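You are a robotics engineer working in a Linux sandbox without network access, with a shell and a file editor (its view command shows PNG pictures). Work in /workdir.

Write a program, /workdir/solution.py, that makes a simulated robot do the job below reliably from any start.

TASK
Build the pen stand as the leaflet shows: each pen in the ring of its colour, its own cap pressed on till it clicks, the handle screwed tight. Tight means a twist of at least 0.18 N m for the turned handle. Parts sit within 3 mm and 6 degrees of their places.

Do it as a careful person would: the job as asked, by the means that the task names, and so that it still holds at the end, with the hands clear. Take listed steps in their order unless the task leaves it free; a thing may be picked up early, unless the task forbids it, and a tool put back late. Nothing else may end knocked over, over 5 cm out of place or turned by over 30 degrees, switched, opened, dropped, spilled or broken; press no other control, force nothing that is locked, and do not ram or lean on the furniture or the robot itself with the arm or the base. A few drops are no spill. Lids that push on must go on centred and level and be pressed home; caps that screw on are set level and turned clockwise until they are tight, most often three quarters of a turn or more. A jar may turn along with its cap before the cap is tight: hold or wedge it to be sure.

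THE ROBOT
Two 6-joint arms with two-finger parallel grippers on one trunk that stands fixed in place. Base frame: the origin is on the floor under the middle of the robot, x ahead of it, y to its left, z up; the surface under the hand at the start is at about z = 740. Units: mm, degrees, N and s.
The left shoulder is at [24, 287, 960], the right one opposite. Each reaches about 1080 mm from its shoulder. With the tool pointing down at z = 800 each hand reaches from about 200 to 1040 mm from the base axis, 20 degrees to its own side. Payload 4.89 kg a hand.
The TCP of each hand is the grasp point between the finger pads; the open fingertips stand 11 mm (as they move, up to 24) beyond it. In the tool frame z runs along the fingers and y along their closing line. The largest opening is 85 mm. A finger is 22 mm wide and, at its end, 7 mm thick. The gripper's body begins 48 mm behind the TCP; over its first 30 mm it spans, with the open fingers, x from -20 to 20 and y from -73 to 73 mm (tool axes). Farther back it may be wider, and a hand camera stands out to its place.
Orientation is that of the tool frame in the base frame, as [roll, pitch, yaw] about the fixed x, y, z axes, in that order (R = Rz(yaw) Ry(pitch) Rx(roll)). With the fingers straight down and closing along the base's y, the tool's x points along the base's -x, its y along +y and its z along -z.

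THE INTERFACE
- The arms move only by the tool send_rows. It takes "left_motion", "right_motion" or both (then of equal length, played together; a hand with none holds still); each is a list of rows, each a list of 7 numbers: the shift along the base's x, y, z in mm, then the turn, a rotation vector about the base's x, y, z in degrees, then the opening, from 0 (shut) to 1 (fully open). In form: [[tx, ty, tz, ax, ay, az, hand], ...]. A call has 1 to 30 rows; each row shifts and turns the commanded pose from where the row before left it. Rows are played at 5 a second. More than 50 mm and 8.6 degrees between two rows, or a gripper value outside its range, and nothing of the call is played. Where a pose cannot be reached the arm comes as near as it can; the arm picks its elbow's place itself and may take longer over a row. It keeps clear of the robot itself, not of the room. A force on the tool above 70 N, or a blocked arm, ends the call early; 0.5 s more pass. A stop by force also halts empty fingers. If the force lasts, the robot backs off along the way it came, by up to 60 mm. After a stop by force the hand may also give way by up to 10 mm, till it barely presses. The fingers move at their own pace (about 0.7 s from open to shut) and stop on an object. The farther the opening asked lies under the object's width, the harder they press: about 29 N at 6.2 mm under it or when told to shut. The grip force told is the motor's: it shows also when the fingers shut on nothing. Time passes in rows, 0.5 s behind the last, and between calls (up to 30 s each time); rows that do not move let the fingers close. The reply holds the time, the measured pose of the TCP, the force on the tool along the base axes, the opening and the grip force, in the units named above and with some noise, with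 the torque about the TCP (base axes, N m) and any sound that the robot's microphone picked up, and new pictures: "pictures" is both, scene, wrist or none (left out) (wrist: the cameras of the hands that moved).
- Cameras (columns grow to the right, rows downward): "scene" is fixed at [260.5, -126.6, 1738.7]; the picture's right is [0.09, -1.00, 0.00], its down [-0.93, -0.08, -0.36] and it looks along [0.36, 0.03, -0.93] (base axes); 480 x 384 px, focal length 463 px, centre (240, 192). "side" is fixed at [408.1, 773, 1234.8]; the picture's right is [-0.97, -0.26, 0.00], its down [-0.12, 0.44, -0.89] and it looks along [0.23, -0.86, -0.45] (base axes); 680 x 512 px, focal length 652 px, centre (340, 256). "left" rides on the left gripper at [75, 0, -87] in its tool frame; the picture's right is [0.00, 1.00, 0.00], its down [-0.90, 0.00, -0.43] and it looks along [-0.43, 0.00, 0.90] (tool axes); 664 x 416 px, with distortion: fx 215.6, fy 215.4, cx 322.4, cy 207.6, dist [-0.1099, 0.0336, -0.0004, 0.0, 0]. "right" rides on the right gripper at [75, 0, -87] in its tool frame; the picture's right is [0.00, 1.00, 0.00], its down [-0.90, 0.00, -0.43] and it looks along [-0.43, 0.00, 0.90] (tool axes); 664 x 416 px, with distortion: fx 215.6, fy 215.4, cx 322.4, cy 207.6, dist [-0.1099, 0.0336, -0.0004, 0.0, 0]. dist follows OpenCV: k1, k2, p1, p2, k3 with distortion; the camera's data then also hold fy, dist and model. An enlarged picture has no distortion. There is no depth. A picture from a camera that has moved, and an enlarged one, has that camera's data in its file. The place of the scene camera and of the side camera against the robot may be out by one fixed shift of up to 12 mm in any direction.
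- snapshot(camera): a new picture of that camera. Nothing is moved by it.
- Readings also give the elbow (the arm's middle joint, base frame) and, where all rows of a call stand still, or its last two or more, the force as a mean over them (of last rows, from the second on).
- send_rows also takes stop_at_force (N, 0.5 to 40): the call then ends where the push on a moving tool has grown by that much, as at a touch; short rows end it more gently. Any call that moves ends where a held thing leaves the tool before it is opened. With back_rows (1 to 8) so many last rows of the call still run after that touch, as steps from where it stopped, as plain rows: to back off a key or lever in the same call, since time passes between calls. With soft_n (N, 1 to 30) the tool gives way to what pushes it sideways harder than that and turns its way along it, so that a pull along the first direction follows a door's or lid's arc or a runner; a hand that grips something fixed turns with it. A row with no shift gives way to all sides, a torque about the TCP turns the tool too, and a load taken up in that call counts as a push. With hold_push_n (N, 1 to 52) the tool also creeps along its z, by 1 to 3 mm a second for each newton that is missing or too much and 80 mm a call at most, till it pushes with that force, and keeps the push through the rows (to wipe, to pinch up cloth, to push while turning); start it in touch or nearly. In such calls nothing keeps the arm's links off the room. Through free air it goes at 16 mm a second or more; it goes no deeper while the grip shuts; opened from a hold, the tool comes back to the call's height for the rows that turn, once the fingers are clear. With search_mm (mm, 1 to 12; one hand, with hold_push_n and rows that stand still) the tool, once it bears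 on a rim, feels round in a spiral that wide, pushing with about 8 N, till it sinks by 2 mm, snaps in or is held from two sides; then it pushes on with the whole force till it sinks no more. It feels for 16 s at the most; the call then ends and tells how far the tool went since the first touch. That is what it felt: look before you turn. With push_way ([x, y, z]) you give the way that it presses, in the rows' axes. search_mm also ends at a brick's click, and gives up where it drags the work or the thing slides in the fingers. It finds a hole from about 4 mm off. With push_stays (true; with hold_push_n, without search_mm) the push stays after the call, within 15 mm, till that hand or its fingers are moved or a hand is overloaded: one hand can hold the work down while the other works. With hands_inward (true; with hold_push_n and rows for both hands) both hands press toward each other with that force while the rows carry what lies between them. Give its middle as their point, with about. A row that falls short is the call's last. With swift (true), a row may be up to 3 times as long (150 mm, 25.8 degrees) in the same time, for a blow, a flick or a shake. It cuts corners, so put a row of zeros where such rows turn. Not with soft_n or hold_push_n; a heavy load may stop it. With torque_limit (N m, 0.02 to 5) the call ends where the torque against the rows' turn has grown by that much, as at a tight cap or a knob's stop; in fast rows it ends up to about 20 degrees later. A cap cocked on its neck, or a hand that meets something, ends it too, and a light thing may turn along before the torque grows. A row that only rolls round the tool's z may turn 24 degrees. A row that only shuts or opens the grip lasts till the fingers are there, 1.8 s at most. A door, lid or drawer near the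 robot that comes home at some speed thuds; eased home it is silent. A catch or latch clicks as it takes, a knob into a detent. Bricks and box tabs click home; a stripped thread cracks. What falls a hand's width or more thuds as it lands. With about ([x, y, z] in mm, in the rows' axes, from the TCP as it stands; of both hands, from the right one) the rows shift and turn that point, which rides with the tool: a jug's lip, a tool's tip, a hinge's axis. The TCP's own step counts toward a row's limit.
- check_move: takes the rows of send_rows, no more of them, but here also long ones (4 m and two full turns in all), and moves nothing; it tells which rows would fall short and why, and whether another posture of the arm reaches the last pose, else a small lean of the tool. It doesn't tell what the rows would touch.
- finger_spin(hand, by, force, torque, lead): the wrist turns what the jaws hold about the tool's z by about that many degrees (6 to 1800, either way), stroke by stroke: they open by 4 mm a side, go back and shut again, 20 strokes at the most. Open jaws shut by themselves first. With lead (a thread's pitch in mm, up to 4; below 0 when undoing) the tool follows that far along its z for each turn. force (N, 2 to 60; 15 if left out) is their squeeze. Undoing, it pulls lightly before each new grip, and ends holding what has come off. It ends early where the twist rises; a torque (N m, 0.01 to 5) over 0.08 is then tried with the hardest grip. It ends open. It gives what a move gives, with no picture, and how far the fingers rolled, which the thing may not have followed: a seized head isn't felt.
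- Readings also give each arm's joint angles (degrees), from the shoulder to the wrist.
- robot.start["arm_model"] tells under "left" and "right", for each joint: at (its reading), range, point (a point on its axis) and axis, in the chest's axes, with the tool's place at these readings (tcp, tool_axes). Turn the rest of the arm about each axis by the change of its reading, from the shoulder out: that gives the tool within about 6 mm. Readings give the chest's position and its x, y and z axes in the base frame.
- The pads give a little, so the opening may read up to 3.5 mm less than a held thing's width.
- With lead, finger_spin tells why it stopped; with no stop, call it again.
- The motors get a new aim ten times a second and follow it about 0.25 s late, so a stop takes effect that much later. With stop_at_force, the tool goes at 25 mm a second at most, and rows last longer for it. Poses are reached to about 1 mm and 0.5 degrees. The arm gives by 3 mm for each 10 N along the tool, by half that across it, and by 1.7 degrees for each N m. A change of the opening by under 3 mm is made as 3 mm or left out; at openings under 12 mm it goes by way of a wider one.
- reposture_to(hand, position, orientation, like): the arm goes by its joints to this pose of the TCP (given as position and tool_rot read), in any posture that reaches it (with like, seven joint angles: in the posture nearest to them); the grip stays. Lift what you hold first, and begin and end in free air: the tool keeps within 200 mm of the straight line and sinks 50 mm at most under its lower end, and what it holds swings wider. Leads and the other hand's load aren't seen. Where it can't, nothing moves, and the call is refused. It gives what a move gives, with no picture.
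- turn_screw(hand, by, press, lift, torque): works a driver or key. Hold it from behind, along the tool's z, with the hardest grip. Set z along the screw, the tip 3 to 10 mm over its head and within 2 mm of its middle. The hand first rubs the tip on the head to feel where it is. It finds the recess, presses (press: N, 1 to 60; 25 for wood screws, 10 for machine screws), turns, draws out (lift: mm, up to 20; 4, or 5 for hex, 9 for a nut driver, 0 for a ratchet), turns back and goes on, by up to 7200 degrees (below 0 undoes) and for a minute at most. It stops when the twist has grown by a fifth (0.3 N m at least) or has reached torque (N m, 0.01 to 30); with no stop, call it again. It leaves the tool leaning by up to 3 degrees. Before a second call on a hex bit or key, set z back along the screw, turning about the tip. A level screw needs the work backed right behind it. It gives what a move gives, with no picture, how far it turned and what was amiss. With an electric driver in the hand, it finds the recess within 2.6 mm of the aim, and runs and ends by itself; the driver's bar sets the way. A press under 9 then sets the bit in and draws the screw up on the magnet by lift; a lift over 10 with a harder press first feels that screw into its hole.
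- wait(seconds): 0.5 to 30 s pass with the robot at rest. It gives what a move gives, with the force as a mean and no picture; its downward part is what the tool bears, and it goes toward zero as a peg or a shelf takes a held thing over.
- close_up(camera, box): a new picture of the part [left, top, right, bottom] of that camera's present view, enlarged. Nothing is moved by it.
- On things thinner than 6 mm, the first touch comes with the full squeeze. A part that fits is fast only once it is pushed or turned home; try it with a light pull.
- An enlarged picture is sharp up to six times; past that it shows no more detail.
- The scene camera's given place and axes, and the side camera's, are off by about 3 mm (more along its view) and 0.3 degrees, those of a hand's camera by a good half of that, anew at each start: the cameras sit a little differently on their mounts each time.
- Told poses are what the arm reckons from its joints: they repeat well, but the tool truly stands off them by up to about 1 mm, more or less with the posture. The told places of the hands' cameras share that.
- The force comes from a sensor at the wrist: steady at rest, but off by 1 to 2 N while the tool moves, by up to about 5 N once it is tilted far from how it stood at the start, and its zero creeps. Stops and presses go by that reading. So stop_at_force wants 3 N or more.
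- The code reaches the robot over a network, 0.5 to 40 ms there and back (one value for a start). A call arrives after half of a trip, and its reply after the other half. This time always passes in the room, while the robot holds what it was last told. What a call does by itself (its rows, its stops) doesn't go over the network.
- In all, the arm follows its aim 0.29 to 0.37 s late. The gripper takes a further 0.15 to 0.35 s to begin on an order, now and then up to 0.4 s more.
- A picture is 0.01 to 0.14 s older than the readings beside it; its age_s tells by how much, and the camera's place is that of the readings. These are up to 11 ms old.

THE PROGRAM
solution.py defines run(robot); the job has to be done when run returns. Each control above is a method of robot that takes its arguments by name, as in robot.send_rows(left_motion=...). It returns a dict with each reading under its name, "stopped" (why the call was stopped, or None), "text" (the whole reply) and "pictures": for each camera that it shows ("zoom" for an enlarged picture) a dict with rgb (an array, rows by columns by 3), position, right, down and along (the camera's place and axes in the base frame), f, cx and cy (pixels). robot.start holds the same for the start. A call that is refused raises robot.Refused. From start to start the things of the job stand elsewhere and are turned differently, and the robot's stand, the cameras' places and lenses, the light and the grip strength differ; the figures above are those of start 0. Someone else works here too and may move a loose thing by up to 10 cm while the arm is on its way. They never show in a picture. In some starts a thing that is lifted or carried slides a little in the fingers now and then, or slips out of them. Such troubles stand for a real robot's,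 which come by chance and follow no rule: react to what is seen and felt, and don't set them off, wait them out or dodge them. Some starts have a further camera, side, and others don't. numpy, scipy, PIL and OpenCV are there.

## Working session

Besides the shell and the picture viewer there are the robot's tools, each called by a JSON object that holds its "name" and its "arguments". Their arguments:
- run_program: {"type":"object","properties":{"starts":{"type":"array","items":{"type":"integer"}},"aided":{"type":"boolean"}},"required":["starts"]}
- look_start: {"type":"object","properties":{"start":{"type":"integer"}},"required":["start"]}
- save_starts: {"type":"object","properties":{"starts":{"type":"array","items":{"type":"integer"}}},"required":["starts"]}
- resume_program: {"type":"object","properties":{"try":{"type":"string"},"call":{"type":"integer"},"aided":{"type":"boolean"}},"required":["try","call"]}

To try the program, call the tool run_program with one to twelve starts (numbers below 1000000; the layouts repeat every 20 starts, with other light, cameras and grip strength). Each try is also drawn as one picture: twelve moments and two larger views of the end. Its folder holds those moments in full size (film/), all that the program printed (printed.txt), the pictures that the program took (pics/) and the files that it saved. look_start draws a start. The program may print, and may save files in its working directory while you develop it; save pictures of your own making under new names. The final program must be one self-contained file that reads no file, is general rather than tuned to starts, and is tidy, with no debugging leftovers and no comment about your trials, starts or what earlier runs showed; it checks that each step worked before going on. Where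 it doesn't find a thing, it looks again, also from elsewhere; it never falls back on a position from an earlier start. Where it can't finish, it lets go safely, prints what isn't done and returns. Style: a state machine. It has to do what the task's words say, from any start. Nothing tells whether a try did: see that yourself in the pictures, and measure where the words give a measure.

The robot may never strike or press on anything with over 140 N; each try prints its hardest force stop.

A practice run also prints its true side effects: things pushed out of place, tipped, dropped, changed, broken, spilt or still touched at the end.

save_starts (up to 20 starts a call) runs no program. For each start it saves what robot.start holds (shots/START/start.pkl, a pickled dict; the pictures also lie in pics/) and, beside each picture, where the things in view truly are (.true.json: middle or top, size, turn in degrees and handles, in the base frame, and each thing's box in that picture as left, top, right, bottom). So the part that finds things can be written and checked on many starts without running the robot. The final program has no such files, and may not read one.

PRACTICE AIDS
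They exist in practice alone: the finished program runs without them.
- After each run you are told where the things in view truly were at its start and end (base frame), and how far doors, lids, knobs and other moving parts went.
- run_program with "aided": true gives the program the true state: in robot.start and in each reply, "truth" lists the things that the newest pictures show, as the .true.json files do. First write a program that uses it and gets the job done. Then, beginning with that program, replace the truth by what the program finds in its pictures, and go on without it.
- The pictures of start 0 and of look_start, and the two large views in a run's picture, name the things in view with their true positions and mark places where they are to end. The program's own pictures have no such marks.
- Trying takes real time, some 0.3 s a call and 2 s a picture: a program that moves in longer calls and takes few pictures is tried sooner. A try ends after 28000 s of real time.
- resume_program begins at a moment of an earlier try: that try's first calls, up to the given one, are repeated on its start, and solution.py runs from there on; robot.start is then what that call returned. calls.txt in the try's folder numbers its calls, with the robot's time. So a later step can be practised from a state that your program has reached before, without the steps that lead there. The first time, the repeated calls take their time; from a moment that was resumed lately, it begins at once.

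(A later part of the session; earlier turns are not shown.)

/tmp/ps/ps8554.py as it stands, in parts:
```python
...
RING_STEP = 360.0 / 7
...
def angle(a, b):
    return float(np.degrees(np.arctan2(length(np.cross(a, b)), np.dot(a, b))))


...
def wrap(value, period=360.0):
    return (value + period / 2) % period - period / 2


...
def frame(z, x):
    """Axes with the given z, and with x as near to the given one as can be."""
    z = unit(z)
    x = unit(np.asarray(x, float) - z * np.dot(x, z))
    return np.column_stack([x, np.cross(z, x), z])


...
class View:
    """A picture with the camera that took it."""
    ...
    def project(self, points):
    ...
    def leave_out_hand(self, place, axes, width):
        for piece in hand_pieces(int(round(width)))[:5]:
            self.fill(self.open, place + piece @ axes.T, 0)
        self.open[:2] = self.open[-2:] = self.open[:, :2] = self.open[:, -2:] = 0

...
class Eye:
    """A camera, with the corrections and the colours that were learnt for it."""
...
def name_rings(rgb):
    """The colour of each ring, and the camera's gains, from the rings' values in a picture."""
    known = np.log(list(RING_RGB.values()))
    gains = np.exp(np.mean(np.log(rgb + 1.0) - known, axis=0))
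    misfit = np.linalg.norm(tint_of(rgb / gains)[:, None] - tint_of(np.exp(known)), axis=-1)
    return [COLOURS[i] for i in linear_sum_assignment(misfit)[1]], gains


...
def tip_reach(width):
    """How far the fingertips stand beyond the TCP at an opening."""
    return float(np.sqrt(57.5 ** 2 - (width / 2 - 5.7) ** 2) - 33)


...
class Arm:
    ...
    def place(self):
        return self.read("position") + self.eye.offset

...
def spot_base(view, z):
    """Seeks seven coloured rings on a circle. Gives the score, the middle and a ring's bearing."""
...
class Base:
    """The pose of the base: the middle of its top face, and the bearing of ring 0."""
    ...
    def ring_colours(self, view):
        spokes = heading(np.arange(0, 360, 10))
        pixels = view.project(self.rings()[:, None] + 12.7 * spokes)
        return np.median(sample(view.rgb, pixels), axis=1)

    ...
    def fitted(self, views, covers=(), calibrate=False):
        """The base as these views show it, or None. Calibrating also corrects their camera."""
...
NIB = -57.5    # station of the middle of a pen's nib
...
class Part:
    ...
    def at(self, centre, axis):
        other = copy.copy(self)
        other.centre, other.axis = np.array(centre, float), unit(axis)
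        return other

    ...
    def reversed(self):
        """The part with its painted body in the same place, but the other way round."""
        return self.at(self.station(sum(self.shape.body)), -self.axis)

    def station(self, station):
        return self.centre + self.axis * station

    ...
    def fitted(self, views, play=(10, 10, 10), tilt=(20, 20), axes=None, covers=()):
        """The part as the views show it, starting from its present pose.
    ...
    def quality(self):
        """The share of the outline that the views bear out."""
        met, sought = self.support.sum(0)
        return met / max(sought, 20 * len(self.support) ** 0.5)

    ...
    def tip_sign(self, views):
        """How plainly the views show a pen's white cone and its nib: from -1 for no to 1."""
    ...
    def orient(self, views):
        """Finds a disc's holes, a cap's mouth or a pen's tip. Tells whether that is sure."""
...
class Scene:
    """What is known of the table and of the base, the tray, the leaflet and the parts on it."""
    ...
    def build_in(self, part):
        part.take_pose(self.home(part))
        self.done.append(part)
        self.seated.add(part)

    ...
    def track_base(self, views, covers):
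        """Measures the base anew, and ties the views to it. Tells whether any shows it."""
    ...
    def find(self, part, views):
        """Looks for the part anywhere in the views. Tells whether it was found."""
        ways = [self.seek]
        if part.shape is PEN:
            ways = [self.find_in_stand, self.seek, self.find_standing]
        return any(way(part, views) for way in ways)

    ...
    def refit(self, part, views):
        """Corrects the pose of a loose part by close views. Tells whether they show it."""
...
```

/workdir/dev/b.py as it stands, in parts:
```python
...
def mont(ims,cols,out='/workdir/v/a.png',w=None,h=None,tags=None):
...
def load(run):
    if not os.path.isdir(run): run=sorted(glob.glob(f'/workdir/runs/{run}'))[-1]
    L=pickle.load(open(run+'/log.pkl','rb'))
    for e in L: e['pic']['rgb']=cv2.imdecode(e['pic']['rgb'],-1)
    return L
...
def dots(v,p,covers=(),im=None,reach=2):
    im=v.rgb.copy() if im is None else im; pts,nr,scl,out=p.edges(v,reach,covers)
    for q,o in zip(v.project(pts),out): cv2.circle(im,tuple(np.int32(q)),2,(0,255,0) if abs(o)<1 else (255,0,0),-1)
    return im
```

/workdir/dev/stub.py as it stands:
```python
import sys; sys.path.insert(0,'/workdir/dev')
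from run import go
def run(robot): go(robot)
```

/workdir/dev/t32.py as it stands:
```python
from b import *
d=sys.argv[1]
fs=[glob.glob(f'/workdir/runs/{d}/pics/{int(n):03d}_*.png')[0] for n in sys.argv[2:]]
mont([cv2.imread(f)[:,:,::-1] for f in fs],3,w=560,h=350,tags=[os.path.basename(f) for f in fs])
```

View /workdir/v/a.png

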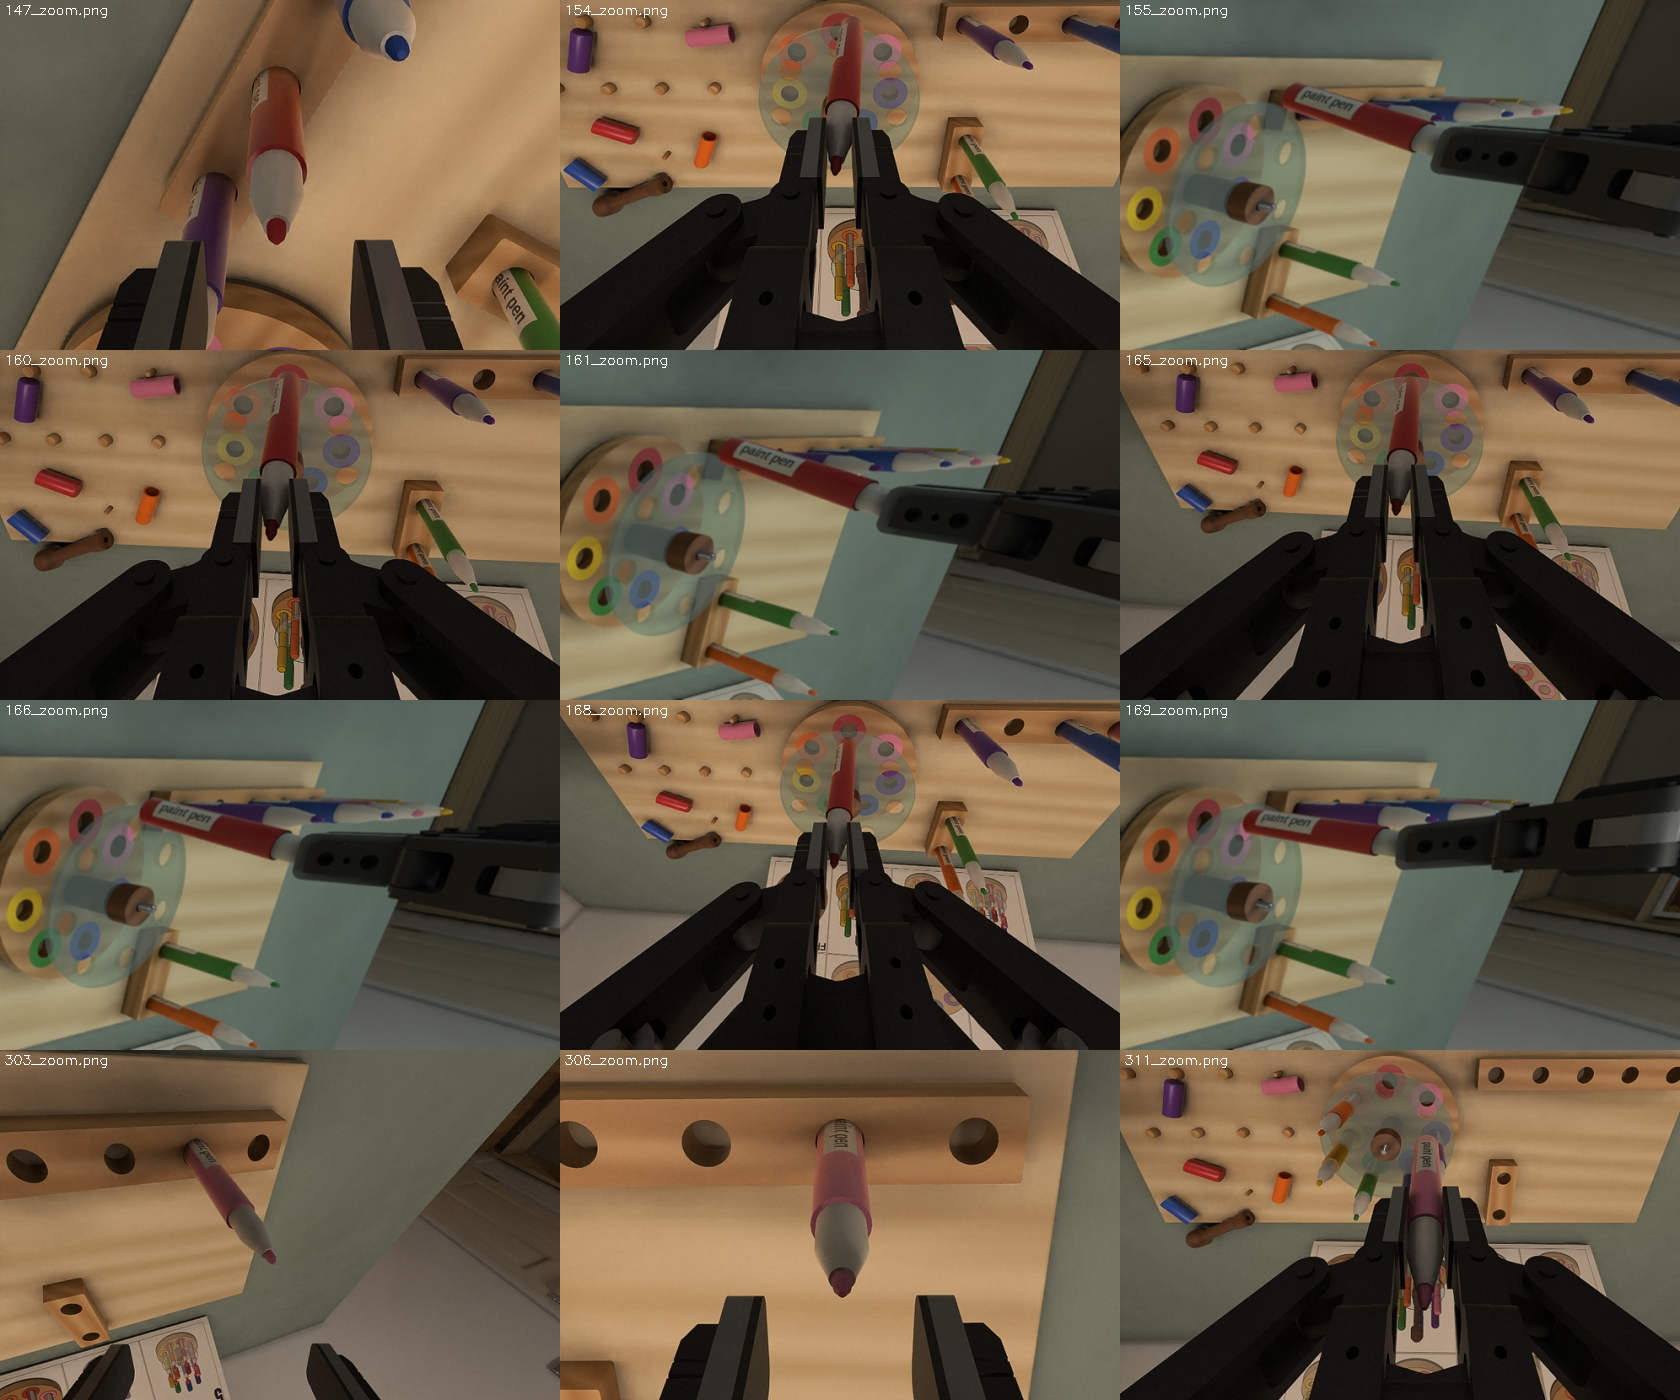

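```bash
cd /workdir/dev; python t32.py 031_start212 323 325 327 329 333 339 340 349 350; sed -n 300,340p ../runs/031_start212/calls.txt | tr '\n' ';'; ls ../runs/031_start212 ../runs/031_start212/film
```

```text
300 500.9 s send_rows;301 504.8 s send_rows;302 506.5 s send_rows;303 508.0 s send_rows;304 509.5 s send_rows;305 513.2 s send_rows;306 515.5 s send_rows;307 515.5 s close_up;308 515.6 s close_up;309 519.3 s send_rows;310 521.0 s send_rows;311 524.8 s send_rows;312 525.9 s send_rows;313 527.0 s send_rows;314 528.4 s send_rows;315 529.5 s send_rows;316 530.6 s send_rows;317 532.2 s send_rows;318 533.3 s send_rows;319 534.4 s send_rows;320 535.9 s send_rows;321 537.0 s send_rows;322 538.1 s send_rows;323 539.7 s send_rows;324 540.8 s send_rows;325 541.9 s send_rows;326 543.3 s send_rows;327 544.4 s send_rows;328 545.5 s send_rows;329 546.9 s send_rows;330 548.0 s send_rows;331 550.5 s send_rows;332 551.7 s send_rows;333 554.2 s send_rows;334 555.3 s send_rows;335 557.9 s send_rows;336 559.0 s send_rows;337 560.2 s send_rows;338 561.7 s send_rows;339 563.2 s send_rows;340 567.8 s send_rows;../runs/031_start212:
calls.txt
film
film.png
pics
printed.txt
solution.py

../runs/031_start212/film:
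00_0s.png
01_18s.png
02_49s.png
03_87s.png
04_110s.png
05_140s.png
06_186s.png
07_238s.png
08_297s.png
09_370s.png
10_462s.png
11_568s.png
```

View /workdir/v/a.png

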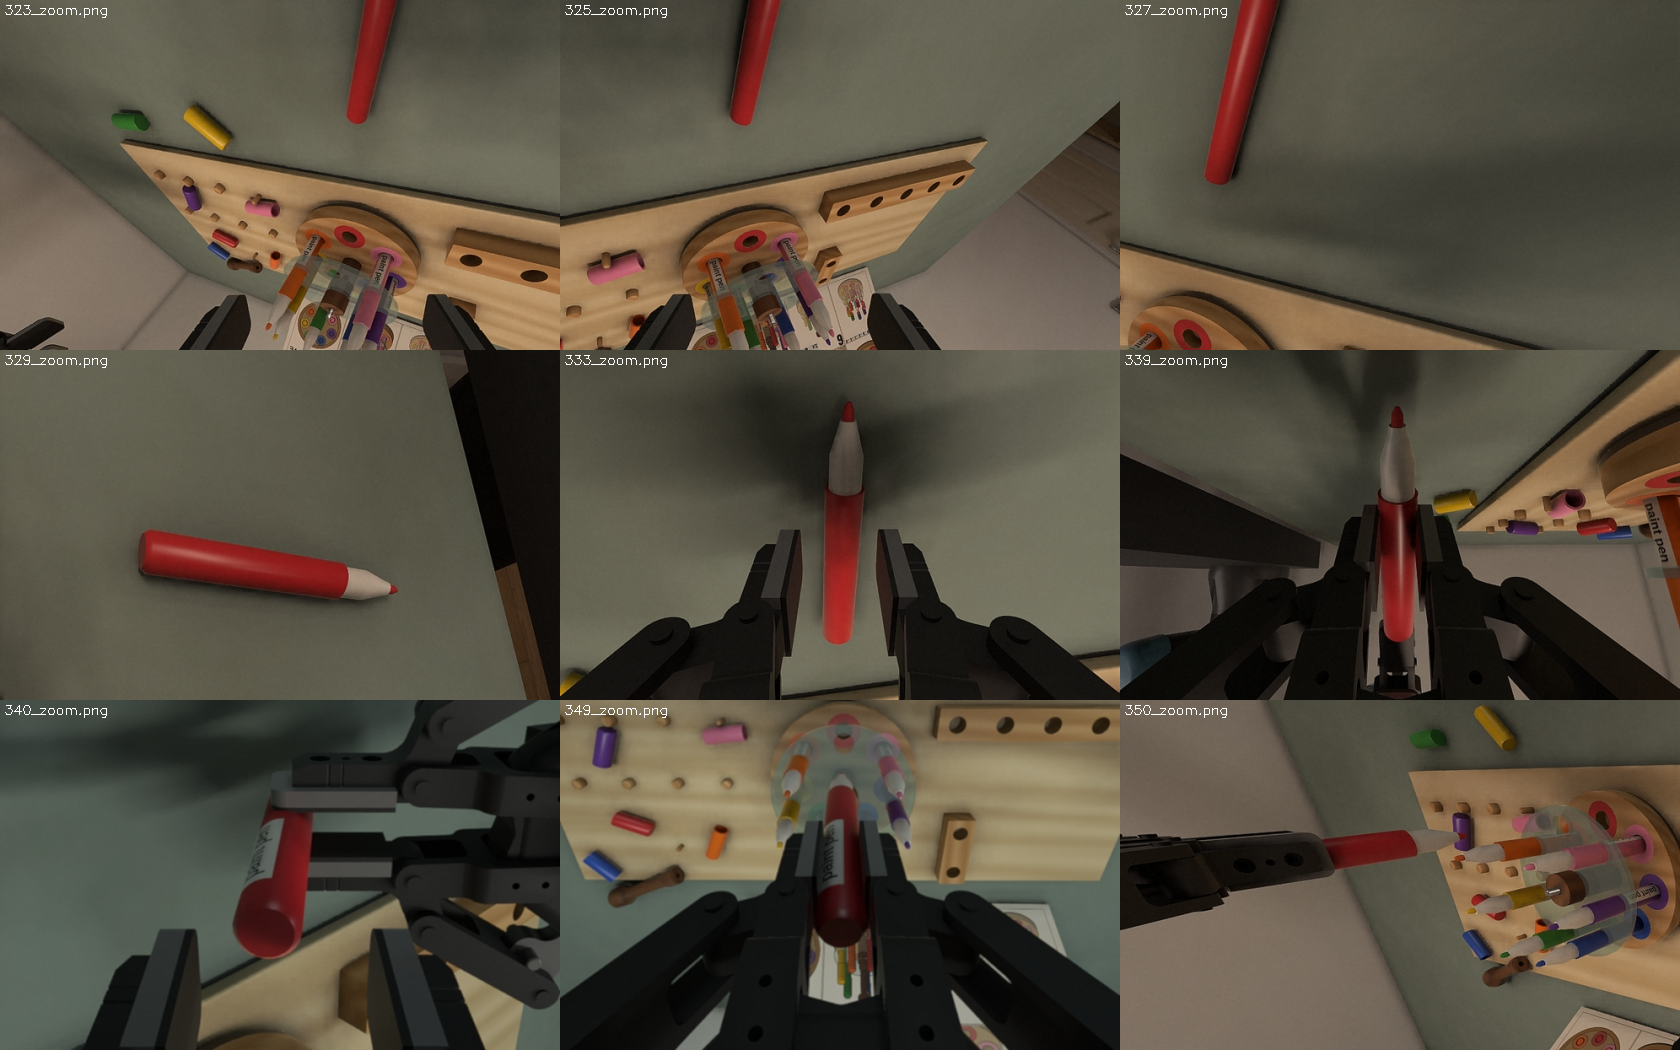

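```bash
cd /workdir; cp dev/stub.py solution.py; cat dev/wrap.py; cat src/25_colour.py
```

```text
"""dev: records pictures and calls"""
import pickle,time,json
class Spy:
    def __init__(s,robot):
        s.r=robot; s.start=robot.start; s.Refused=robot.Refused; s.pics=[]; s.n=0; s.f=open('dev.txt','w'); s.tr=open('trace.txt','w'); s.tag=''; s.truth={}; s.state={}; s.t0=time.time()
        s._take(robot.start)
    def log(s,*a): print(*a,file=s.f,flush=True)
    def _take(s,r):
        for t in r.get('truth') or []: s.truth[t['name']]=t
        s.state.update({k:v for k,v in r.items() if k not in('pictures','text','truth')})
    def __getattr__(s,name):
        fn=getattr(s.r,name)
        def call(**k):
            r=fn(**k); s.n+=1; s._take(r)
            if name not in('snapshot','close_up'):
                import numpy as np
                f=lambda v:str(np.round(np.asarray(v,float),1).tolist()).replace(' ','')
                h='left' if 'left_motion' in k else 'right' if 'right_motion' in k else k.get('hand','left'); m=k.get(h+'_motion')
                t=r.get('text','')
                print(s.n,'t%.1f'%r['t'],name[:4],h[0],*([len(m),f(np.sum(m,0)[:3]),'o%.1f'%(m[-1][6]*85)] if m else []),{a:b for a,b in k.items() if 'motion' not in a and a!='hand'} or '','->',f(r[h+'_position']),'F',f(r[h+'_force']),'w',r[h+'_grip_width'],str(r.get('stopped') or '')[:70],t[t.index('heard'):].split('\n')[0] if 'heard' in t else '',file=s.tr,flush=True)
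            for c,p in (r.get('pictures') or {}).items():
                import cv2
                q=dict(p); q['rgb']=cv2.imencode('.png',p['rgb'],[cv2.IMWRITE_PNG_COMPRESSION,1])[1]
                s.pics.append(dict(n=s.n,cam=k.get('camera',c),pic=q,tag=s.tag,truth=dict(s.truth),state=dict(s.state)))
            return r
        return call
    def save(s): pickle.dump(s.pics,open('log.pkl','wb'))


# ------------------------------------------------------------------ colours

# The rings in white light; a camera's white balance is learnt from them.
RING_RGB = {"red": (165, 59, 56), "orange": (187, 90, 43), "yellow": (197, 154, 40),
            "green": (75, 133, 62), "blue": (66, 85, 149), "purple": (104, 66, 122),
            "pink": (195, 113, 128)}
COLOURS = list(RING_RGB)

# Ranges of hue, saturation and brightness, as balanced_tones measures them.
TONES = {"red": ((18, 37), (0.30, 2), (8, 999)),
         "orange": ((38, 59), (0.33, 2), (18, 999)),
         "yellow": ((63, 92), (0.26, 2), (18, 999)),
         "green": ((120, 178), (0.12, 2), (8, 999)),
         "blue": ((234, 278), (0.14, 2), (8, 999)),
         "purple": ((292, 348), (0.11, 2), (8, 999)),
         "pink": ((-12, 27), (0.11, 0.31), (30, 999)),
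         "brown": ((22, 53.5), (0.09, 0.38), (10, 142)),
         "wood": ((45, 75), (0.08, 0.3), (50, 999))}


def tint_of(rgb):
    rgb = np.asarray(rgb, np.float32) + 2
    return rgb / rgb.sum(-1, keepdims=True)


def balanced_tones(rgb, gains):
    """Hue, saturation and brightness after white balance."""
    rgb = np.asarray(rgb, np.float32) / np.float32(gains)
    red, green, blue = np.moveaxis(tint_of(rgb), -1, 0)
    u, w = red - green, (red + green) / 2 - blue
    return np.degrees(np.arctan2(w, u)), np.hypot(u, w), rgb.mean(-1)


def likeness(tones, colour):
    """From 0 to 1: how surely these tones have the colour."""
    hue, saturation, brightness = tones
    hues, saturations, brightnesses = TONES[colour]
    if colour == "brown":
        # The darker it is, the less red a brown need be to stand out from the pale woods.
        hue = hue + np.maximum(brightness - 80, -36) / 12
    margins = [(hues[1] - hues[0]) / 2 - np.abs(wrap(hue - np.float32(np.mean(hues)))),
               np.minimum(saturation - saturations[0], saturations[1] - saturation) * 80,
               np.minimum(brightness - brightnesses[0], brightnesses[1] - brightness) / 5]
    return np.clip(np.min(margins, axis=0) / 5 + 0.5, 0, 1).astype(np.float32)


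def name_rings(rgb):
    """The colour of each ring, and the camera's gains, from the rings' values in a picture."""
    known = np.log(list(RING_RGB.values()))
    gains = np.exp(np.mean(np.log(rgb + 1.0) - known, axis=0))
    misfit = np.linalg.norm(tint_of(rgb / gains)[:, None] - tint_of(np.exp(known)), axis=-1)
    return [COLOURS[i] for i in linear_sum_assignment(misfit)[1]], gains
```

{"name": "run_program", "arguments": {"starts": [212,217], "aided": true}}

```text
start 212: the program ran to its end; ended at 1165 s after 598 calls; force stops 0; side effects: none; picture: runs/032_start212/film.png
truly, at the start (base frame, mm): wooden sleeve middle [464.0, -141.0, 771.0], turned -17.0 degrees; clear guide disc middle [622.0, 360.0, 761.0], turned -8.0 degrees; red paint pen middle [495.0, 239.0, 812.0], turned -90.0 degrees; orange paint pen middle [675.0, 215.0, 812.0], turned -90.0 degrees; yellow paint pen middle [495.0, 380.0, 812.0], turned -90.0 degrees; green paint pen middle [620.0, 215.0, 812.0], turned -90.0 degrees; blue paint pen middle [495.0, 286.0, 812.0], turned -90.0 degrees; purple paint pen middle [495.0, 192.0, 812.0], turned -90.0 degrees; pink paint pen middle [495.0, 333.0, 812.0], turned -90.0 degrees; red pen cap middle [615.0, -165.0, 759.0], turned 157.0 degrees; orange pen cap middle [575.0, -20.0, 759.0], turned 66.0 degrees; yellow pen cap middle [419.0, -74.0, 748.0], turned -46.0 degrees; green pen cap middle [423.0, -198.0, 748.0], turned -177.0 degrees; blue pen cap middle [676.0, -221.0, 759.0], turned -53.0 degrees; purple pen cap middle [522.0, -170.0, 759.0], turned -115.0 degrees; pink pen cap middle [508.0, -42.0, 759.0], turned 7.0 degrees
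truly, at the end (base frame, mm): wooden sleeve middle [550.0, 80.0, 795.0], turned -18.0 degrees; clear guide disc middle [551.0, 80.0, 825.0], turned 12.0 degrees; red paint pen middle [501.0, 81.0, 824.0], turned -32.0 degrees; orange paint pen middle [519.0, 42.0, 824.0], turned -158.0 degrees; yellow paint pen middle [561.0, 31.0, 824.0], turned -53.0 degrees; green paint pen middle [595.0, 58.0, 824.0], turned -81.0 degrees; blue paint pen middle [596.0, 101.0, 824.0], turned 29.0 degrees; purple paint pen middle [563.0, 128.0, 824.0], turned -141.0 degrees; pink paint pen middle [520.0, 120.0, 824.0], turned -61.0 degrees; red pen cap middle [501.0, 81.0, 872.0], turned 176.0 degrees; orange pen cap middle [519.0, 42.0, 872.0], turned 171.0 degrees; yellow pen cap middle [561.0, 31.0, 872.0], turned 35.0 degrees; green pen cap middle [595.0, 58.0, 872.0], turned 158.0 degrees; blue pen cap middle [596.0, 101.0, 872.0], turned 139.0 degrees; purple pen cap middle [563.0, 128.0, 872.0], turned 178.0 degrees; pink pen cap middle [520.0, 120.0, 872.0], turned -171.0 degrees
the sleeve is in its place
the disc is in its place
the red pen is in its place
pick: the fingers span 0.0 mm, not the orange pen
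the orange pen is in its place
the yellow pen is in its place
the green pen is in its place
the blue pen is in its place
the purple pen is in its place
the pink pen is in its place
the red cap is in its place
the orange cap is in its place
the yellow cap is in its place
the green cap is in its place
the blue cap is in its place
the purple cap is in its place
the pink cap is in its place
the handle is in its place
the pen stand is built

start 217: the program ran to its end; ended at 1203 s after 586 calls; force stops 0; side effects: none; picture: runs/032_start217/film.png
truly, at the start (base frame, mm): wooden sleeve middle [700.0, -29.0, 771.0], turned -85.0 degrees; clear guide disc middle [736.0, 347.0, 761.0], turned 4.0 degrees; red paint pen middle [545.0, 189.0, 812.0], turned -90.0 degrees; orange paint pen middle [725.0, 165.0, 812.0], turned -90.0 degrees; yellow paint pen middle [545.0, 330.0, 812.0], turned -90.0 degrees; green paint pen middle [670.0, 165.0, 812.0], turned -90.0 degrees; blue paint pen middle [545.0, 236.0, 812.0], turned -90.0 degrees; purple paint pen middle [545.0, 142.0, 812.0], turned -90.0 degrees; pink paint pen middle [545.0, 283.0, 812.0], turned -90.0 degrees; red pen cap middle [583.0, -105.0, 759.0], turned 86.0 degrees; orange pen cap middle [664.0, -188.0, 759.0], turned 177.0 degrees; yellow pen cap middle [627.0, -255.0, 759.0], turned -159.0 degrees; green pen cap middle [564.0, -253.0, 759.0], turned -172.0 degrees; blue pen cap middle [664.0, -278.0, 759.0], turned -154.0 degrees; purple pen cap middle [536.0, -142.0, 760.0], turned -72.0 degrees; pink pen cap middle [619.0, -195.0, 759.0], turned 67.0 degrees
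truly, at the end (base frame, mm): wooden sleeve middle [600.0, 30.0, 795.0], turned -85.0 degrees; clear guide disc middle [600.0, 30.0, 825.0], turned 12.0 degrees; red paint pen middle [550.0, 30.0, 824.0], turned -33.0 degrees; orange paint pen middle [568.0, -9.0, 824.0], turned -171.0 degrees; yellow paint pen middle [610.0, -19.0, 824.0], turned -51.0 degrees; green paint pen middle [645.0, 8.0, 824.0], turned -81.0 degrees; blue paint pen middle [645.0, 51.0, 824.0], turned 29.0 degrees; purple paint pen middle [612.0, 78.0, 824.0], turned -141.0 degrees; pink paint pen middle [569.0, 69.0, 824.0], turned -61.0 degrees; red pen cap middle [550.0, 30.0, 872.0], turned -177.0 degrees; orange pen cap middle [568.0, -9.0, 872.0], turned 171.0 degrees; yellow pen cap middle [610.0, -19.0, 872.0], turned -179.0 degrees; green pen cap middle [645.0, 8.0, 872.0], turned 180.0 degrees; blue pen cap middle [645.0, 51.0, 872.0], turned 140.0 degrees; purple pen cap middle [612.0, 78.0, 872.0], turned 180.0 degrees; pink pen cap middle [569.0, 69.0, 872.0], turned 179.0 degrees
the sleeve is in its place
the disc is in its place
the red pen is in its place
the orange pen is in its place
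the yellow pen is in its place
the green pen is in its place
the blue pen is in its place
the purple pen is in its place
the pink pen is in its place
the red cap is in its place
the yellow cap is in its place
the green cap is in its place
the blue cap is in its place
the purple cap is in its place
the pink cap is in its place
the orange cap is in its place
the handle is in its place
the pen stand is built
```

```bash
cd /workdir; cat runs/031_start212/pics/323_zoom.json; echo; cat runs/031_start212/pics/002_left.json; echo; ls runs/031_start212/pics | grep -v png | head -12; grep -n "load\|TROUBLE" runs/032_start21*/dev.txt | cut -c1-170 | awk '{print}' | head -60
```

```text
{"position": [304.4, 148.2, 919.9], "right": [0.1064, 0.9147, -0.3898], "down": [0.5681, 0.266, 0.7789], "along": [0.8161, -0.3043, -0.4913], "f": 286.9, "cx": 397.8, "cy": 302.1, "age_s": 0.02}
{"position": [423.7, 255.1, 1127.9], "right": [0.0001, 1.0, -0.0019], "down": [0.9015, 0.0008, 0.4328], "along": [0.4328, -0.0018, -0.9015], "f": 215.6, "cx": 322.4, "cy": 207.6, "fy": 215.4, "dist": [-0.1099, 0.0336, -0.0004, 0.0, 0], "model": "radial", "age_s": 0.048}
000_left.json
000_right.json
000_scene.json
000_side.json
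001_scene.json
002_left.json
003_right.json
007_zoom.json
009_zoom.json
012_zoom.json
014_zoom.json
017_zoom.json
runs/032_start212/dev.txt:22:  load True q0.95 d [0.4,0.0,-1.2] 1deg before err [0.6,-0.6,-0.6] 0deg after err [0.2,-0.6,0.6] 1deg 
runs/032_start212/dev.txt:30:  load True q0.96 d [0.8,-0.3,-0.7] 0deg before err [0.9,-0.2,0.0] 0deg mark 0.7 after err [0.2,-0.8,0.7] 0deg mark 0.7 
runs/032_start212/dev.txt:42:  load True q0.84 d [-0.1,-0.0,-0.3] 0deg before err [-0.1,-0.2,0.9] 0deg after err [0.0,-0.3,1.2] 0deg 
runs/032_start212/dev.txt:55:  TROUBLE the fingers span 0.0 mm, not the orange pen
runs/032_start212/dev.txt:65:  load True q0.65 d [0.0,-0.1,0.2] 1deg before err [0.2,-0.7,0.5] 1deg after err [0.1,-0.7,0.3] 1deg 
runs/032_start212/dev.txt:74:  load True q0.93 d [-0.2,-0.2,0.8] 0deg before err [0.3,-0.3,1.9] 0deg after err [0.4,-0.5,1.1] 0deg 
runs/032_start212/dev.txt:83:  load True q0.73 d [0.1,-0.0,-0.5] 1deg before err [0.1,-0.9,1.0] 1deg after err [-0.0,-0.9,1.5] 1deg 
runs/032_start212/dev.txt:92:  load True q0.90 d [0.3,-0.6,0.1] 0deg before err [0.2,-0.8,0.1] 0deg after err [-0.0,-1.4,0.0] 0deg 
runs/032_start212/dev.txt:101:  load True q0.72 d [0.1,-0.3,0.6] 1deg before err [-0.3,-1.3,1.1] 1deg after err [-0.3,-1.6,0.5] 1deg 
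runs/032_start212/dev.txt:110:  load True q0.63 d [-0.3,-0.4,0.0] 1deg before err [-0.2,-1.1,-0.1] 1deg after err [0.1,-1.5,-0.1] 1deg 
runs/032_start212/dev.txt:118:  load True q0.57 d [0.4,-0.0,-1.0] 0deg before err [0.2,-0.2,0.3] 2deg after err [0.2,-1.2,0.8] 2deg  hollow [-9.0,-0.5]
runs/032_start212/dev.txt:120:  load True q0.92 d [-0.4,-0.4,0.0] 1deg before err [0.2,-0.3,0.1] 1deg after err [0.6,-0.7,0.1] 2deg 
runs/032_start212/dev.txt:130:  load True q0.53 d [0.8,-0.0,-1.2] 0deg before err [-0.2,-0.1,0.8] 1deg after err [-0.1,-1.5,1.1] 1deg  hollow [-9.0,-0.2]
runs/032_start212/dev.txt:132:  load True q0.94 d [-0.0,-0.4,-0.2] 2deg before err [-0.0,-0.3,0.2] 0deg after err [-0.0,-0.7,0.5] 1deg 
runs/032_start212/dev.txt:142:  load True q0.57 d [0.1,0.1,-2.1] 0deg before err [0.3,-0.4,-1.5] 87deg after err [0.2,-1.9,-0.1] 87deg  hollow [-9.0,-0.3]
runs/032_start212/dev.txt:144:  load True q0.95 d [-0.5,-0.5,-0.8] 1deg before err [0.0,-0.4,-0.6] 0deg after err [0.5,-0.8,0.2] 1deg 
runs/032_start212/dev.txt:154:  load True q0.95 d [1.0,0.2,-2.1] 2deg before err [-0.1,-0.2,-1.0] 10deg after err [0.1,-0.9,1.2] 10deg  hollow [-9.0,-0.5]
runs/032_start212/dev.txt:157:  load True q0.78 d [0.1,-0.3,0.7] 0deg before err [0.1,-1.0,0.3] 0deg after err [0.0,-1.3,-0.5] 1deg 
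runs/032_start212/dev.txt:167:  load True q0.81 d [0.4,0.4,-0.7] 1deg before err [0.4,-1.0,0.1] 0deg after err [0.8,-1.2,0.9] 1deg  hollow [-9.0,-0.2]
runs/032_start212/dev.txt:170:  load True q0.82 d [0.2,-0.4,1.1] 1deg before err [0.7,-0.8,0.7] 1deg after err [0.5,-1.2,-0.3] 0deg 
runs/032_start212/dev.txt:180:  load True q0.87 d [1.1,0.1,-0.9] 0deg before err [0.1,-0.8,-0.7] 0deg after err [0.2,-0.6,0.7] 1deg  hollow [-9.0,-0.2]
runs/032_start212/dev.txt:182:  load True q0.78 d [0.6,-0.3,1.2] 0deg before err [0.5,-0.8,0.8] 1deg after err [-0.1,-1.1,-0.4] 1deg 
runs/032_start212/dev.txt:192:  load True q0.55 d [0.9,0.2,-1.2] 1deg before err [0.4,-0.2,1.3] 0deg after err [0.2,-1.7,1.5] 1deg  hollow [-9.0,-0.6]
runs/032_start212/dev.txt:195:  load True q0.79 d [-0.7,-0.3,0.9] 0deg before err [-0.8,-0.8,0.3] 1deg after err [-0.1,-1.1,-0.6] 0deg 
runs/032_start212/dev.txt:205:  load True q0.84 d [0.4,0.2,-1.0] 1deg before  after  
runs/032_start212/dev.txt:208:  load True q0.94 d [0.0,-0.3,0.2] 0deg before  after  
runs/032_start217/dev.txt:28:  load True q0.84 d [0.2,0.1,-0.9] 1deg before err [0.5,0.6,0.4] 1deg after err [0.3,0.8,1.3] 1deg 
runs/032_start217/dev.txt:36:  load True q1.00 d [0.7,0.1,-0.5] 0deg before err [0.7,0.7,0.7] 0deg mark 0.1 after err [0.0,0.7,1.2] 0deg mark 0.1 
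runs/032_start217/dev.txt:48:  load True q0.89 d [-0.2,-0.2,-1.0] 0deg before err [-0.7,-0.1,0.4] 1deg after err [-0.5,-0.3,1.5] 1deg 
runs/032_start217/dev.txt:59:  load True q0.64 d [0.0,-0.1,-0.6] 0deg before err [-1.0,0.3,0.7] 0deg after err [-1.1,0.2,1.3] 0deg 
runs/032_start217/dev.txt:67:  load True q0.89 d [0.4,-0.1,-1.0] 0deg before err [-0.5,-0.1,0.3] 1deg after err [-0.9,-0.2,1.3] 2deg 
runs/032_start217/dev.txt:75:  load True q0.89 d [0.6,0.1,-0.9] 0deg before err [-0.4,0.3,0.2] 0deg after err [-1.0,0.3,1.1] 0deg 
runs/032_start217/dev.txt:85:  load True q0.90 d [0.4,-0.1,-0.9] 0deg before err [-0.6,0.3,0.7] 0deg after err [-1.0,0.2,1.6] 0deg 
runs/032_start217/dev.txt:94:  load True q0.73 d [0.7,0.1,-0.5] 1deg before err [0.0,-0.3,0.2] 1deg after err [-0.7,-0.2,0.7] 1deg 
runs/032_start217/dev.txt:103:  load True q0.68 d [0.2,-0.0,-0.2] 0deg before err [-0.3,0.5,0.6] 0deg after err [-0.5,0.5,0.8] 0deg 
runs/032_start217/dev.txt:111:  load True q0.53 d [0.3,-0.0,-1.1] 0deg before err [0.1,-0.0,-0.1] 2deg after err [0.1,-1.0,0.5] 2deg  hollow [-9.0,-0.6]
runs/032_start217/dev.txt:113:  load True q0.80 d [0.4,0.1,-0.0] 1deg before err [0.6,0.3,-0.2] 1deg after err [0.2,0.3,-0.2] 1deg 
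runs/032_start217/dev.txt:123:  load True q0.75 d [0.5,0.0,-0.3] 0deg before err [0.5,-0.1,0.1] 1deg after err [0.6,-0.0,0.7] 1deg  hollow [-9.0,-0.1]
runs/032_start217/dev.txt:125:  load True q0.92 d [-0.1,0.1,-0.3] 1deg before err [0.3,-0.3,-0.1] 0deg after err [0.4,-0.2,0.2] 1deg 
runs/032_start217/dev.txt:141:  load True q0.95 d [1.2,0.0,-0.5] 0deg before err [0.4,-0.9,-0.8] 0deg after err [0.4,-0.3,0.4] 0deg  hollow [-9.0,-0.4]
runs/032_start217/dev.txt:143:  load True q0.56 d [0.5,-0.2,-1.2] 0deg before err [0.3,-0.1,-1.1] 0deg after err [-0.2,-0.3,0.0] 0deg 
runs/032_start217/dev.txt:153:  load True q0.88 d [1.0,-0.1,-0.3] 0deg before err [0.6,-0.6,0.0] 0deg after err [0.5,-0.1,0.9] 0deg  hollow [-9.0,-0.3]
runs/032_start217/dev.txt:155:  load True q0.50 d [0.5,0.0,0.8] 0deg before err [-0.1,0.2,0.9] 0deg after err [-0.6,0.2,0.1] 0deg 
runs/032_start217/dev.txt:165:  load True q0.90 d [0.6,-0.1,-0.6] 0deg before err [-0.1,-0.1,0.4] 1deg after err [-0.1,-0.1,1.3] 1deg  hollow [-9.0,-0.3]
runs/032_start217/dev.txt:167:  load True q0.49 d [0.6,0.6,0.9] 0deg before err [0.0,-0.4,1.4] 0deg after err [-0.6,0.2,0.5] 0deg 
runs/032_start217/dev.txt:177:  load True q0.76 d [-0.0,0.2,-0.5] 0deg before err [0.3,0.8,0.4] 5deg after err [0.1,0.5,0.7] 5deg  hollow [-9.0,-0.6]
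runs/032_start217/dev.txt:179:  load True q0.59 d [0.1,0.1,0.8] 0deg before err [0.0,0.1,0.4] 0deg after err [-0.1,0.2,-0.3] 0deg 
runs/032_start217/dev.txt:189:  load True q0.57 d [0.9,-0.0,-0.9] 0deg before err [0.2,-0.0,0.3] 1deg after err [0.2,-1.3,0.3] 0deg  hollow [-9.0,-0.6]
runs/032_start217/dev.txt:191:  load True q0.87 d [0.5,0.1,-0.7] 1deg before err [0.9,-0.1,-0.6] 0deg after err [0.3,-0.0,0.1] 1deg 
runs/032_start217/dev.txt:201:  load True q0.64 d [-0.9,-0.1,-0.2] 4deg before  after  
runs/032_start217/dev.txt:204:  load True q0.88 d [0.6,0.6,0.3] 1deg before  after  
```

```bash
cd /workdir/dev; cat >> b.py <<'EOF'

class Offline:
    """pictures of a self-contained run, with calibrated cameras"""
    def __init__(s,run):
        s.d=f'/workdir/runs/{run}/pics'; s.eyes={'left':Eye(),'right':Eye()}
        ns=sorted(int(os.path.basename(f)[:3]) for f in glob.glob(s.d+'/*_zoom.png'))
        first=[View(s.pic(n),Eye()) for n in (2,3)]
        _,c,ph=max((spot_base(v,776.) for v in first),key=lambda r:r[0]); bases=[]
        for name,grp in (('left',ns[:6]),('right',ns[6:12])):
            vs=[s.view(n,name,85) for n in grp]
            _,c2,p2=spot_base(vs[0],776.); b=Base(c2,ph+wrap(p2-ph,RING_STEP)).fitted(vs,calibrate=True); bases.append(b)
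            names,s.eyes[name].gains=name_rings(np.median([b.ring_colours(v) for v in vs],0))
        s.scene=Scene(Base(np.mean([b.centre for b in bases],0),bases[0].phase)); s.scene.ring_names=names
        for n,b in zip(s.eyes,bases): s.eyes[n].offset=s.scene.base.centre-b.centre
    def pic(s,n):
        f=glob.glob(f'{s.d}/{n:03d}_*.png')[0]; p=json.load(open(f[:-3]+'json')); p['rgb']=cv2.imread(f)[:,:,::-1].copy(); return p
    def pose(s,n,name):
        p=s.pic(n); R=frame(p['along'],p['right'])@frame([-.4328,0,.9015],[0,1,0]).T
        return np.array(p['position'])-R@[75,0,-87]+s.eyes[name].offset,R
    def view(s,n,name,width):
        v=View(s.pic(n),s.eyes[name]); v.leave_out_hand(*s.pose(n,name),width); v.n=n; return v
    def part(s,name): return [p for p in s.scene.parts if str(p)==name][0]
EOF
cat > t33.py <<'EOF'
from b import *
o=Offline('031_start212'); sc=o.scene; print(sc.base.centre,sc.base.phase,[e.gains for e in o.eyes.values()])
for arm in('left','right'):
    V=[o.view(n,arm,85) for n in(323,325,327,329)]
    print([v.place.round() for v in V])
    p=o.part('red pen')
    for k in(2,3,4):
        p.centre=None
        ok=sc.find(p,V[:k]); print(arm,k,ok,p.centre,p.axis)
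        if ok:
            print(' refit',sc.refit(p,V[:k]),p.centre,p.axis,p.tip_sign(V[:k]),p.reversed().tip_sign(V[:k]),p.orient(V[:k]),p.centre,p.axis)
EOF
python t33.py
```

```text
[550.66  78.84 776.21] 26.047505037594224 [array([0.91, 0.88, 0.86]), array([0.77, 0.83, 0.88])]
[array([307., 146., 917.]), array([307.,  30., 916.]), array([357., 178., 917.]), array([455., 146., 917.])]
left 2 True [339.9   94.94 748.75] [-0.97  0.25  0.02]
 refit True [339.91  95.02 748.21] [-0.97  0.26 -0.01] 0.0 -0.2 False [339.91  95.02 748.21] [-0.97  0.26 -0.01]
left 3 True [339.34  95.19 748.17] [-0.97  0.25 -0.  ]
 refit True [338.99  95.24 748.21] [-0.97  0.25 -0.01] 0.0 -0.2 False [338.99  95.24 748.21] [-0.97  0.25 -0.01]
left 4 True [339.15  95.21 747.07] [-0.97  0.25 -0.03]
 refit True [339.29  95.29 748.21] [-0.97  0.23 -0.03] 0.0 -0.9096354246139526 True [339.29  95.29 748.21] [-0.97  0.23 -0.03]
[array([304., 149., 922.]), array([304.,  29., 922.]), array([357., 183., 922.]), array([457., 149., 922.])]
right 2 True [339.74  95.8  746.9 ] [-0.97  0.25  0.  ]
 refit True [339.36  95.79 748.21] [-0.97  0.25  0.01] 0.0 -0.2 False [339.36  95.79 748.21] [-0.97  0.25  0.01]
right 3 True [339.17  96.21 746.39] [-0.97  0.26  0.01]
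 refit True [338.81  96.46 748.21] [-0.97  0.25  0.01] 0.0 -0.2 False [338.81  96.46 748.21] [-0.97  0.25  0.01]
right 4 True [338.08  96.19 747.08] [-0.97  0.24 -0.02]
 refit True [338.09  96.45 748.21] [-0.97  0.24 -0.01] 0.0 -1.0 True [338.09  96.45 748.21] [-0.97  0.24 -0.01]
```

```bash
cd /workdir/dev; cat > t33.py <<'EOF'
from b import *
o=Offline('031_start212'); sc=o.scene
V=[o.view(n,'left',85) for n in(323,325,327,329)]
p=o.part('red pen'); sc.find(p,V); sc.refit(p,V); print(p.centre,p.axis)
f=p.fitted(V); print(f.support)
ims=[]
for v in V:
    im=dots(v,p)
    for q,c in((p,(255,255,0)),(p.reversed(),(0,255,255))):
        for s in(-36,NIB): cv2.circle(im,tuple(np.int32(v.project(q.station(s)))),5,c,1)
    ims.append(im); print(p.tip_sign([v]),p.reversed().tip_sign([v]))
mont(ims,2)
EOF
python t33.py
```

```text
[339.29  95.29 748.21] [-0.97  0.23 -0.03]
[[22 26]
 [25 32]
 [38 42]
 [65 97]]
0.0 -0.2
0.0 -0.2
0.0 -0.2
0.0 -0.9096354246139526
```

View /workdir/v/a.png

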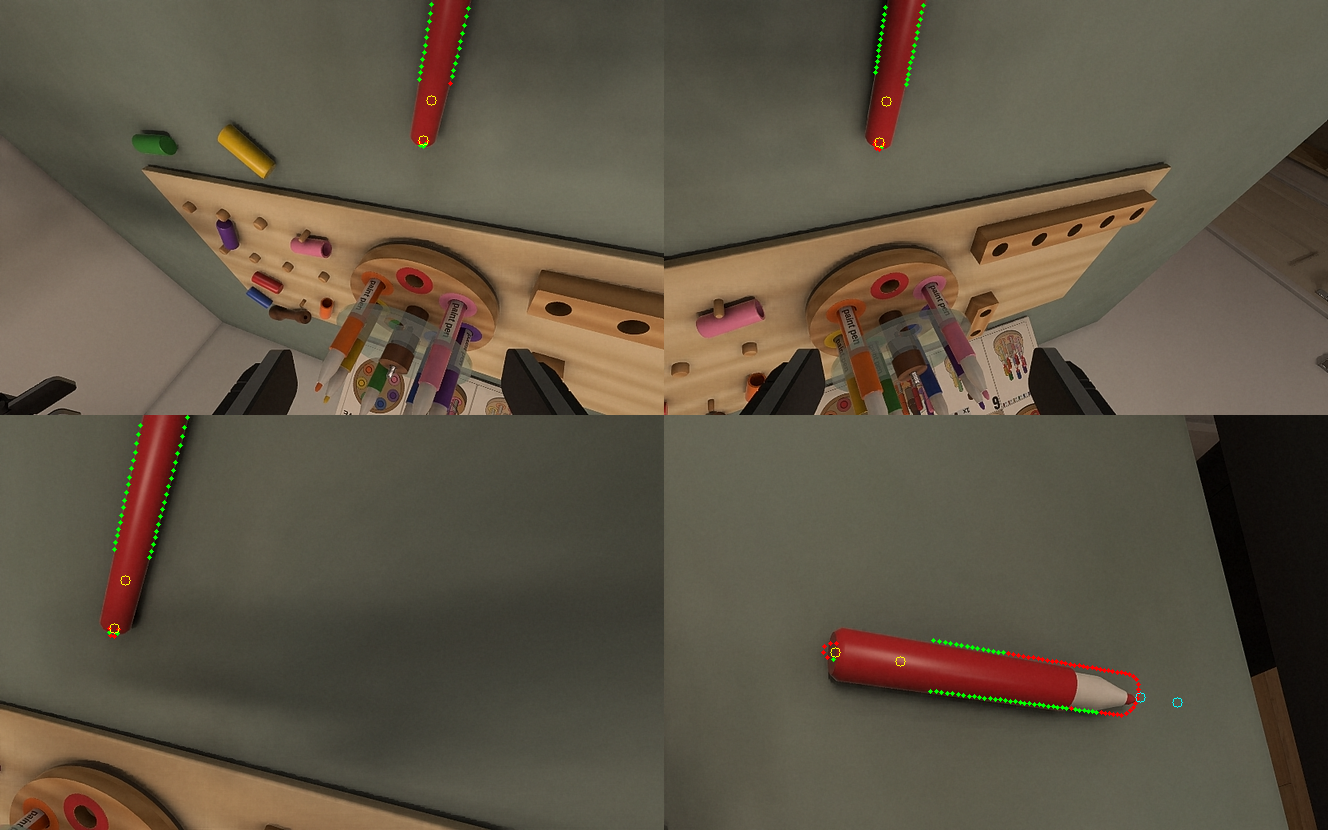

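```bash
cd /workdir/dev; cat > t34.py <<'EOF'
from b import *
ims=[]
for run,name,pairs,w,done in(('031_start212','red pen',[(154,155),(160,161),(165,166),(168,169)],11.6,[]),('031_start217','blue pen',[(226,227)],13,['red','orange','yellow','green'])):
    o=Offline(run); sc=o.scene
    for n in['sleeve','disc']+[c+' pen' for c in done]: sc.build_in(o.part(n))
    for a,b in pairs:
        V=[o.view(a,'left',w),o.view(b,'right',85)]; pose=o.pose(a,'left'); V[1].leave_out_hand(*pose,w)
        print(run,a,sc.track_base(V,[]),sc.base.centre,sc.base.phase)
        p=o.part(name).at(pose[0]+pose[1][:,2]*(tip_reach(16)+7),pose[1][:,2]); p.held=True
        best=None
        for slid in(-8,0,8,16,24,32,40):
            f=p.at(p.centre+p.axis*slid,p.axis).fitted(V,(5,.5,5),(1,8),pose[1],sc.done)
            print('  ',slid,'q%.2f'%f.quality(),f.support.ravel(),(f.centre-p.centre)@pose[1],'%.1f'%angle(f.axis,p.axis))
            if best is None or f.quality()>best.quality(): best=f
        ims+=[dots(v,best) for v in V]
mont(ims[:2]+ims[-4:],2)
EOF
python t34.py
```

```text
031_start212 154 True [550.73  78.27 776.21] 26.044246385805916
   -8 q0.43 [22 29 16 59] [ 3.78  0.45 -6.1 ] 3.6
   0 q0.43 [23 29 19 68] [ 3.92  0.72 -0.5 ] 3.0
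   8 q0.39 [24 31 13 65] [3.92 0.7  1.29] 3.3
   16 q0.42 [25 31 16 66] [3.8  0.69 3.15] 3.5
   24 q0.41 [40 59 15 76] [ 3.82  1.16 18.46] 4.0
   32 q0.43 [47 65 14 77] [ 4.22  1.59 27.37] 4.2
   40 q0.31 [38 68  7 77] [ 3.71  1.66 30.12] 4.2
031_start212 160 True [550.7   78.19 776.21] 26.026349164808362
   -8 q0.35 [21 29 13 68] [ 3.81  0.73 -2.06] 3.1
   0 q0.34 [23 29 10 67] [4.04 0.71 0.84] 3.4
   8 q0.37 [26 30 11 71] [3.8  0.69 1.53] 3.5
   16 q0.34 [23 30 11 70] [3.91 0.81 4.84] 3.7
   24 q0.41 [41 54 10 71] [3.69 0.81 5.24] 3.7
   32 q0.43 [47 63 15 81] [ 4.08  1.66 26.87] 4.1
   40 q0.42 [49 65 13 81] [ 4.02  1.72 28.27] 4.0
031_start212 165 True [550.7  78.2 776.2] 25.95223962106395
   -8 q0.41 [24 29 16 69] [ 3.69  0.64 -1.38] 3.2
   0 q0.41 [26 30 13 66] [3.65 0.66 0.64] 3.3
   8 q0.40 [25 31 15 69] [3.65 0.75 1.94] 3.3
   16 q0.41 [27 31 14 70] [3.54 0.71 4.07] 3.6
   24 q0.43 [42 58 16 77] [ 3.68  1.05 14.91] 4.2
   32 q0.46 [50 65 17 81] [ 4.    1.66 27.7 ] 4.0
   40 q0.46 [51 65 15 80] [ 3.98  1.67 27.82] 3.9
031_start212 168 True [550.69  78.32 776.2 ] 25.994135718919605
   -8 q0.41 [23 31 14 60] [ 3.84  0.5  -2.76] 3.9
   0 q0.46 [26 32 20 67] [ 3.79  0.46 -0.57] 4.3
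   8 q0.41 [25 32 14 63] [3.91 0.57 1.21] 4.2
   16 q0.51 [47 56 16 67] [3.88 0.55 2.86] 4.3
   24 q0.34 [25 34 13 78] [ 3.77  0.79 10.3 ] 3.3
   32 q0.27 [23 38 10 83] [ 2.78  1.07 23.65] 4.8
   40 q0.43 [58 71  7 80] [ 1.34  1.68 36.99] 7.3
031_start217 226 False [600.39  30.39 776.21] 25.91568243580224
   -8 q0.32 [20 25  9 67] [ 5.2   0.18 -3.95] 6.1
   0 q0.31 [19 27 12 72] [4.54 0.27 0.54] 5.2
   8 q0.33 [23 29 12 78] [3.66 0.42 7.94] 4.0
   16 q0.32 [25 31 10 80] [ 3.38  0.36 10.05] 4.4
   24 q0.35 [25 34 17 87] [ 3.13  0.55 18.07] 4.6
   32 q0.34 [23 39 20 89] [ 3.72  0.5  31.35] 3.0
   40 q0.39 [32 48 22 89] [-1.94  0.48 39.77] 6.1
```

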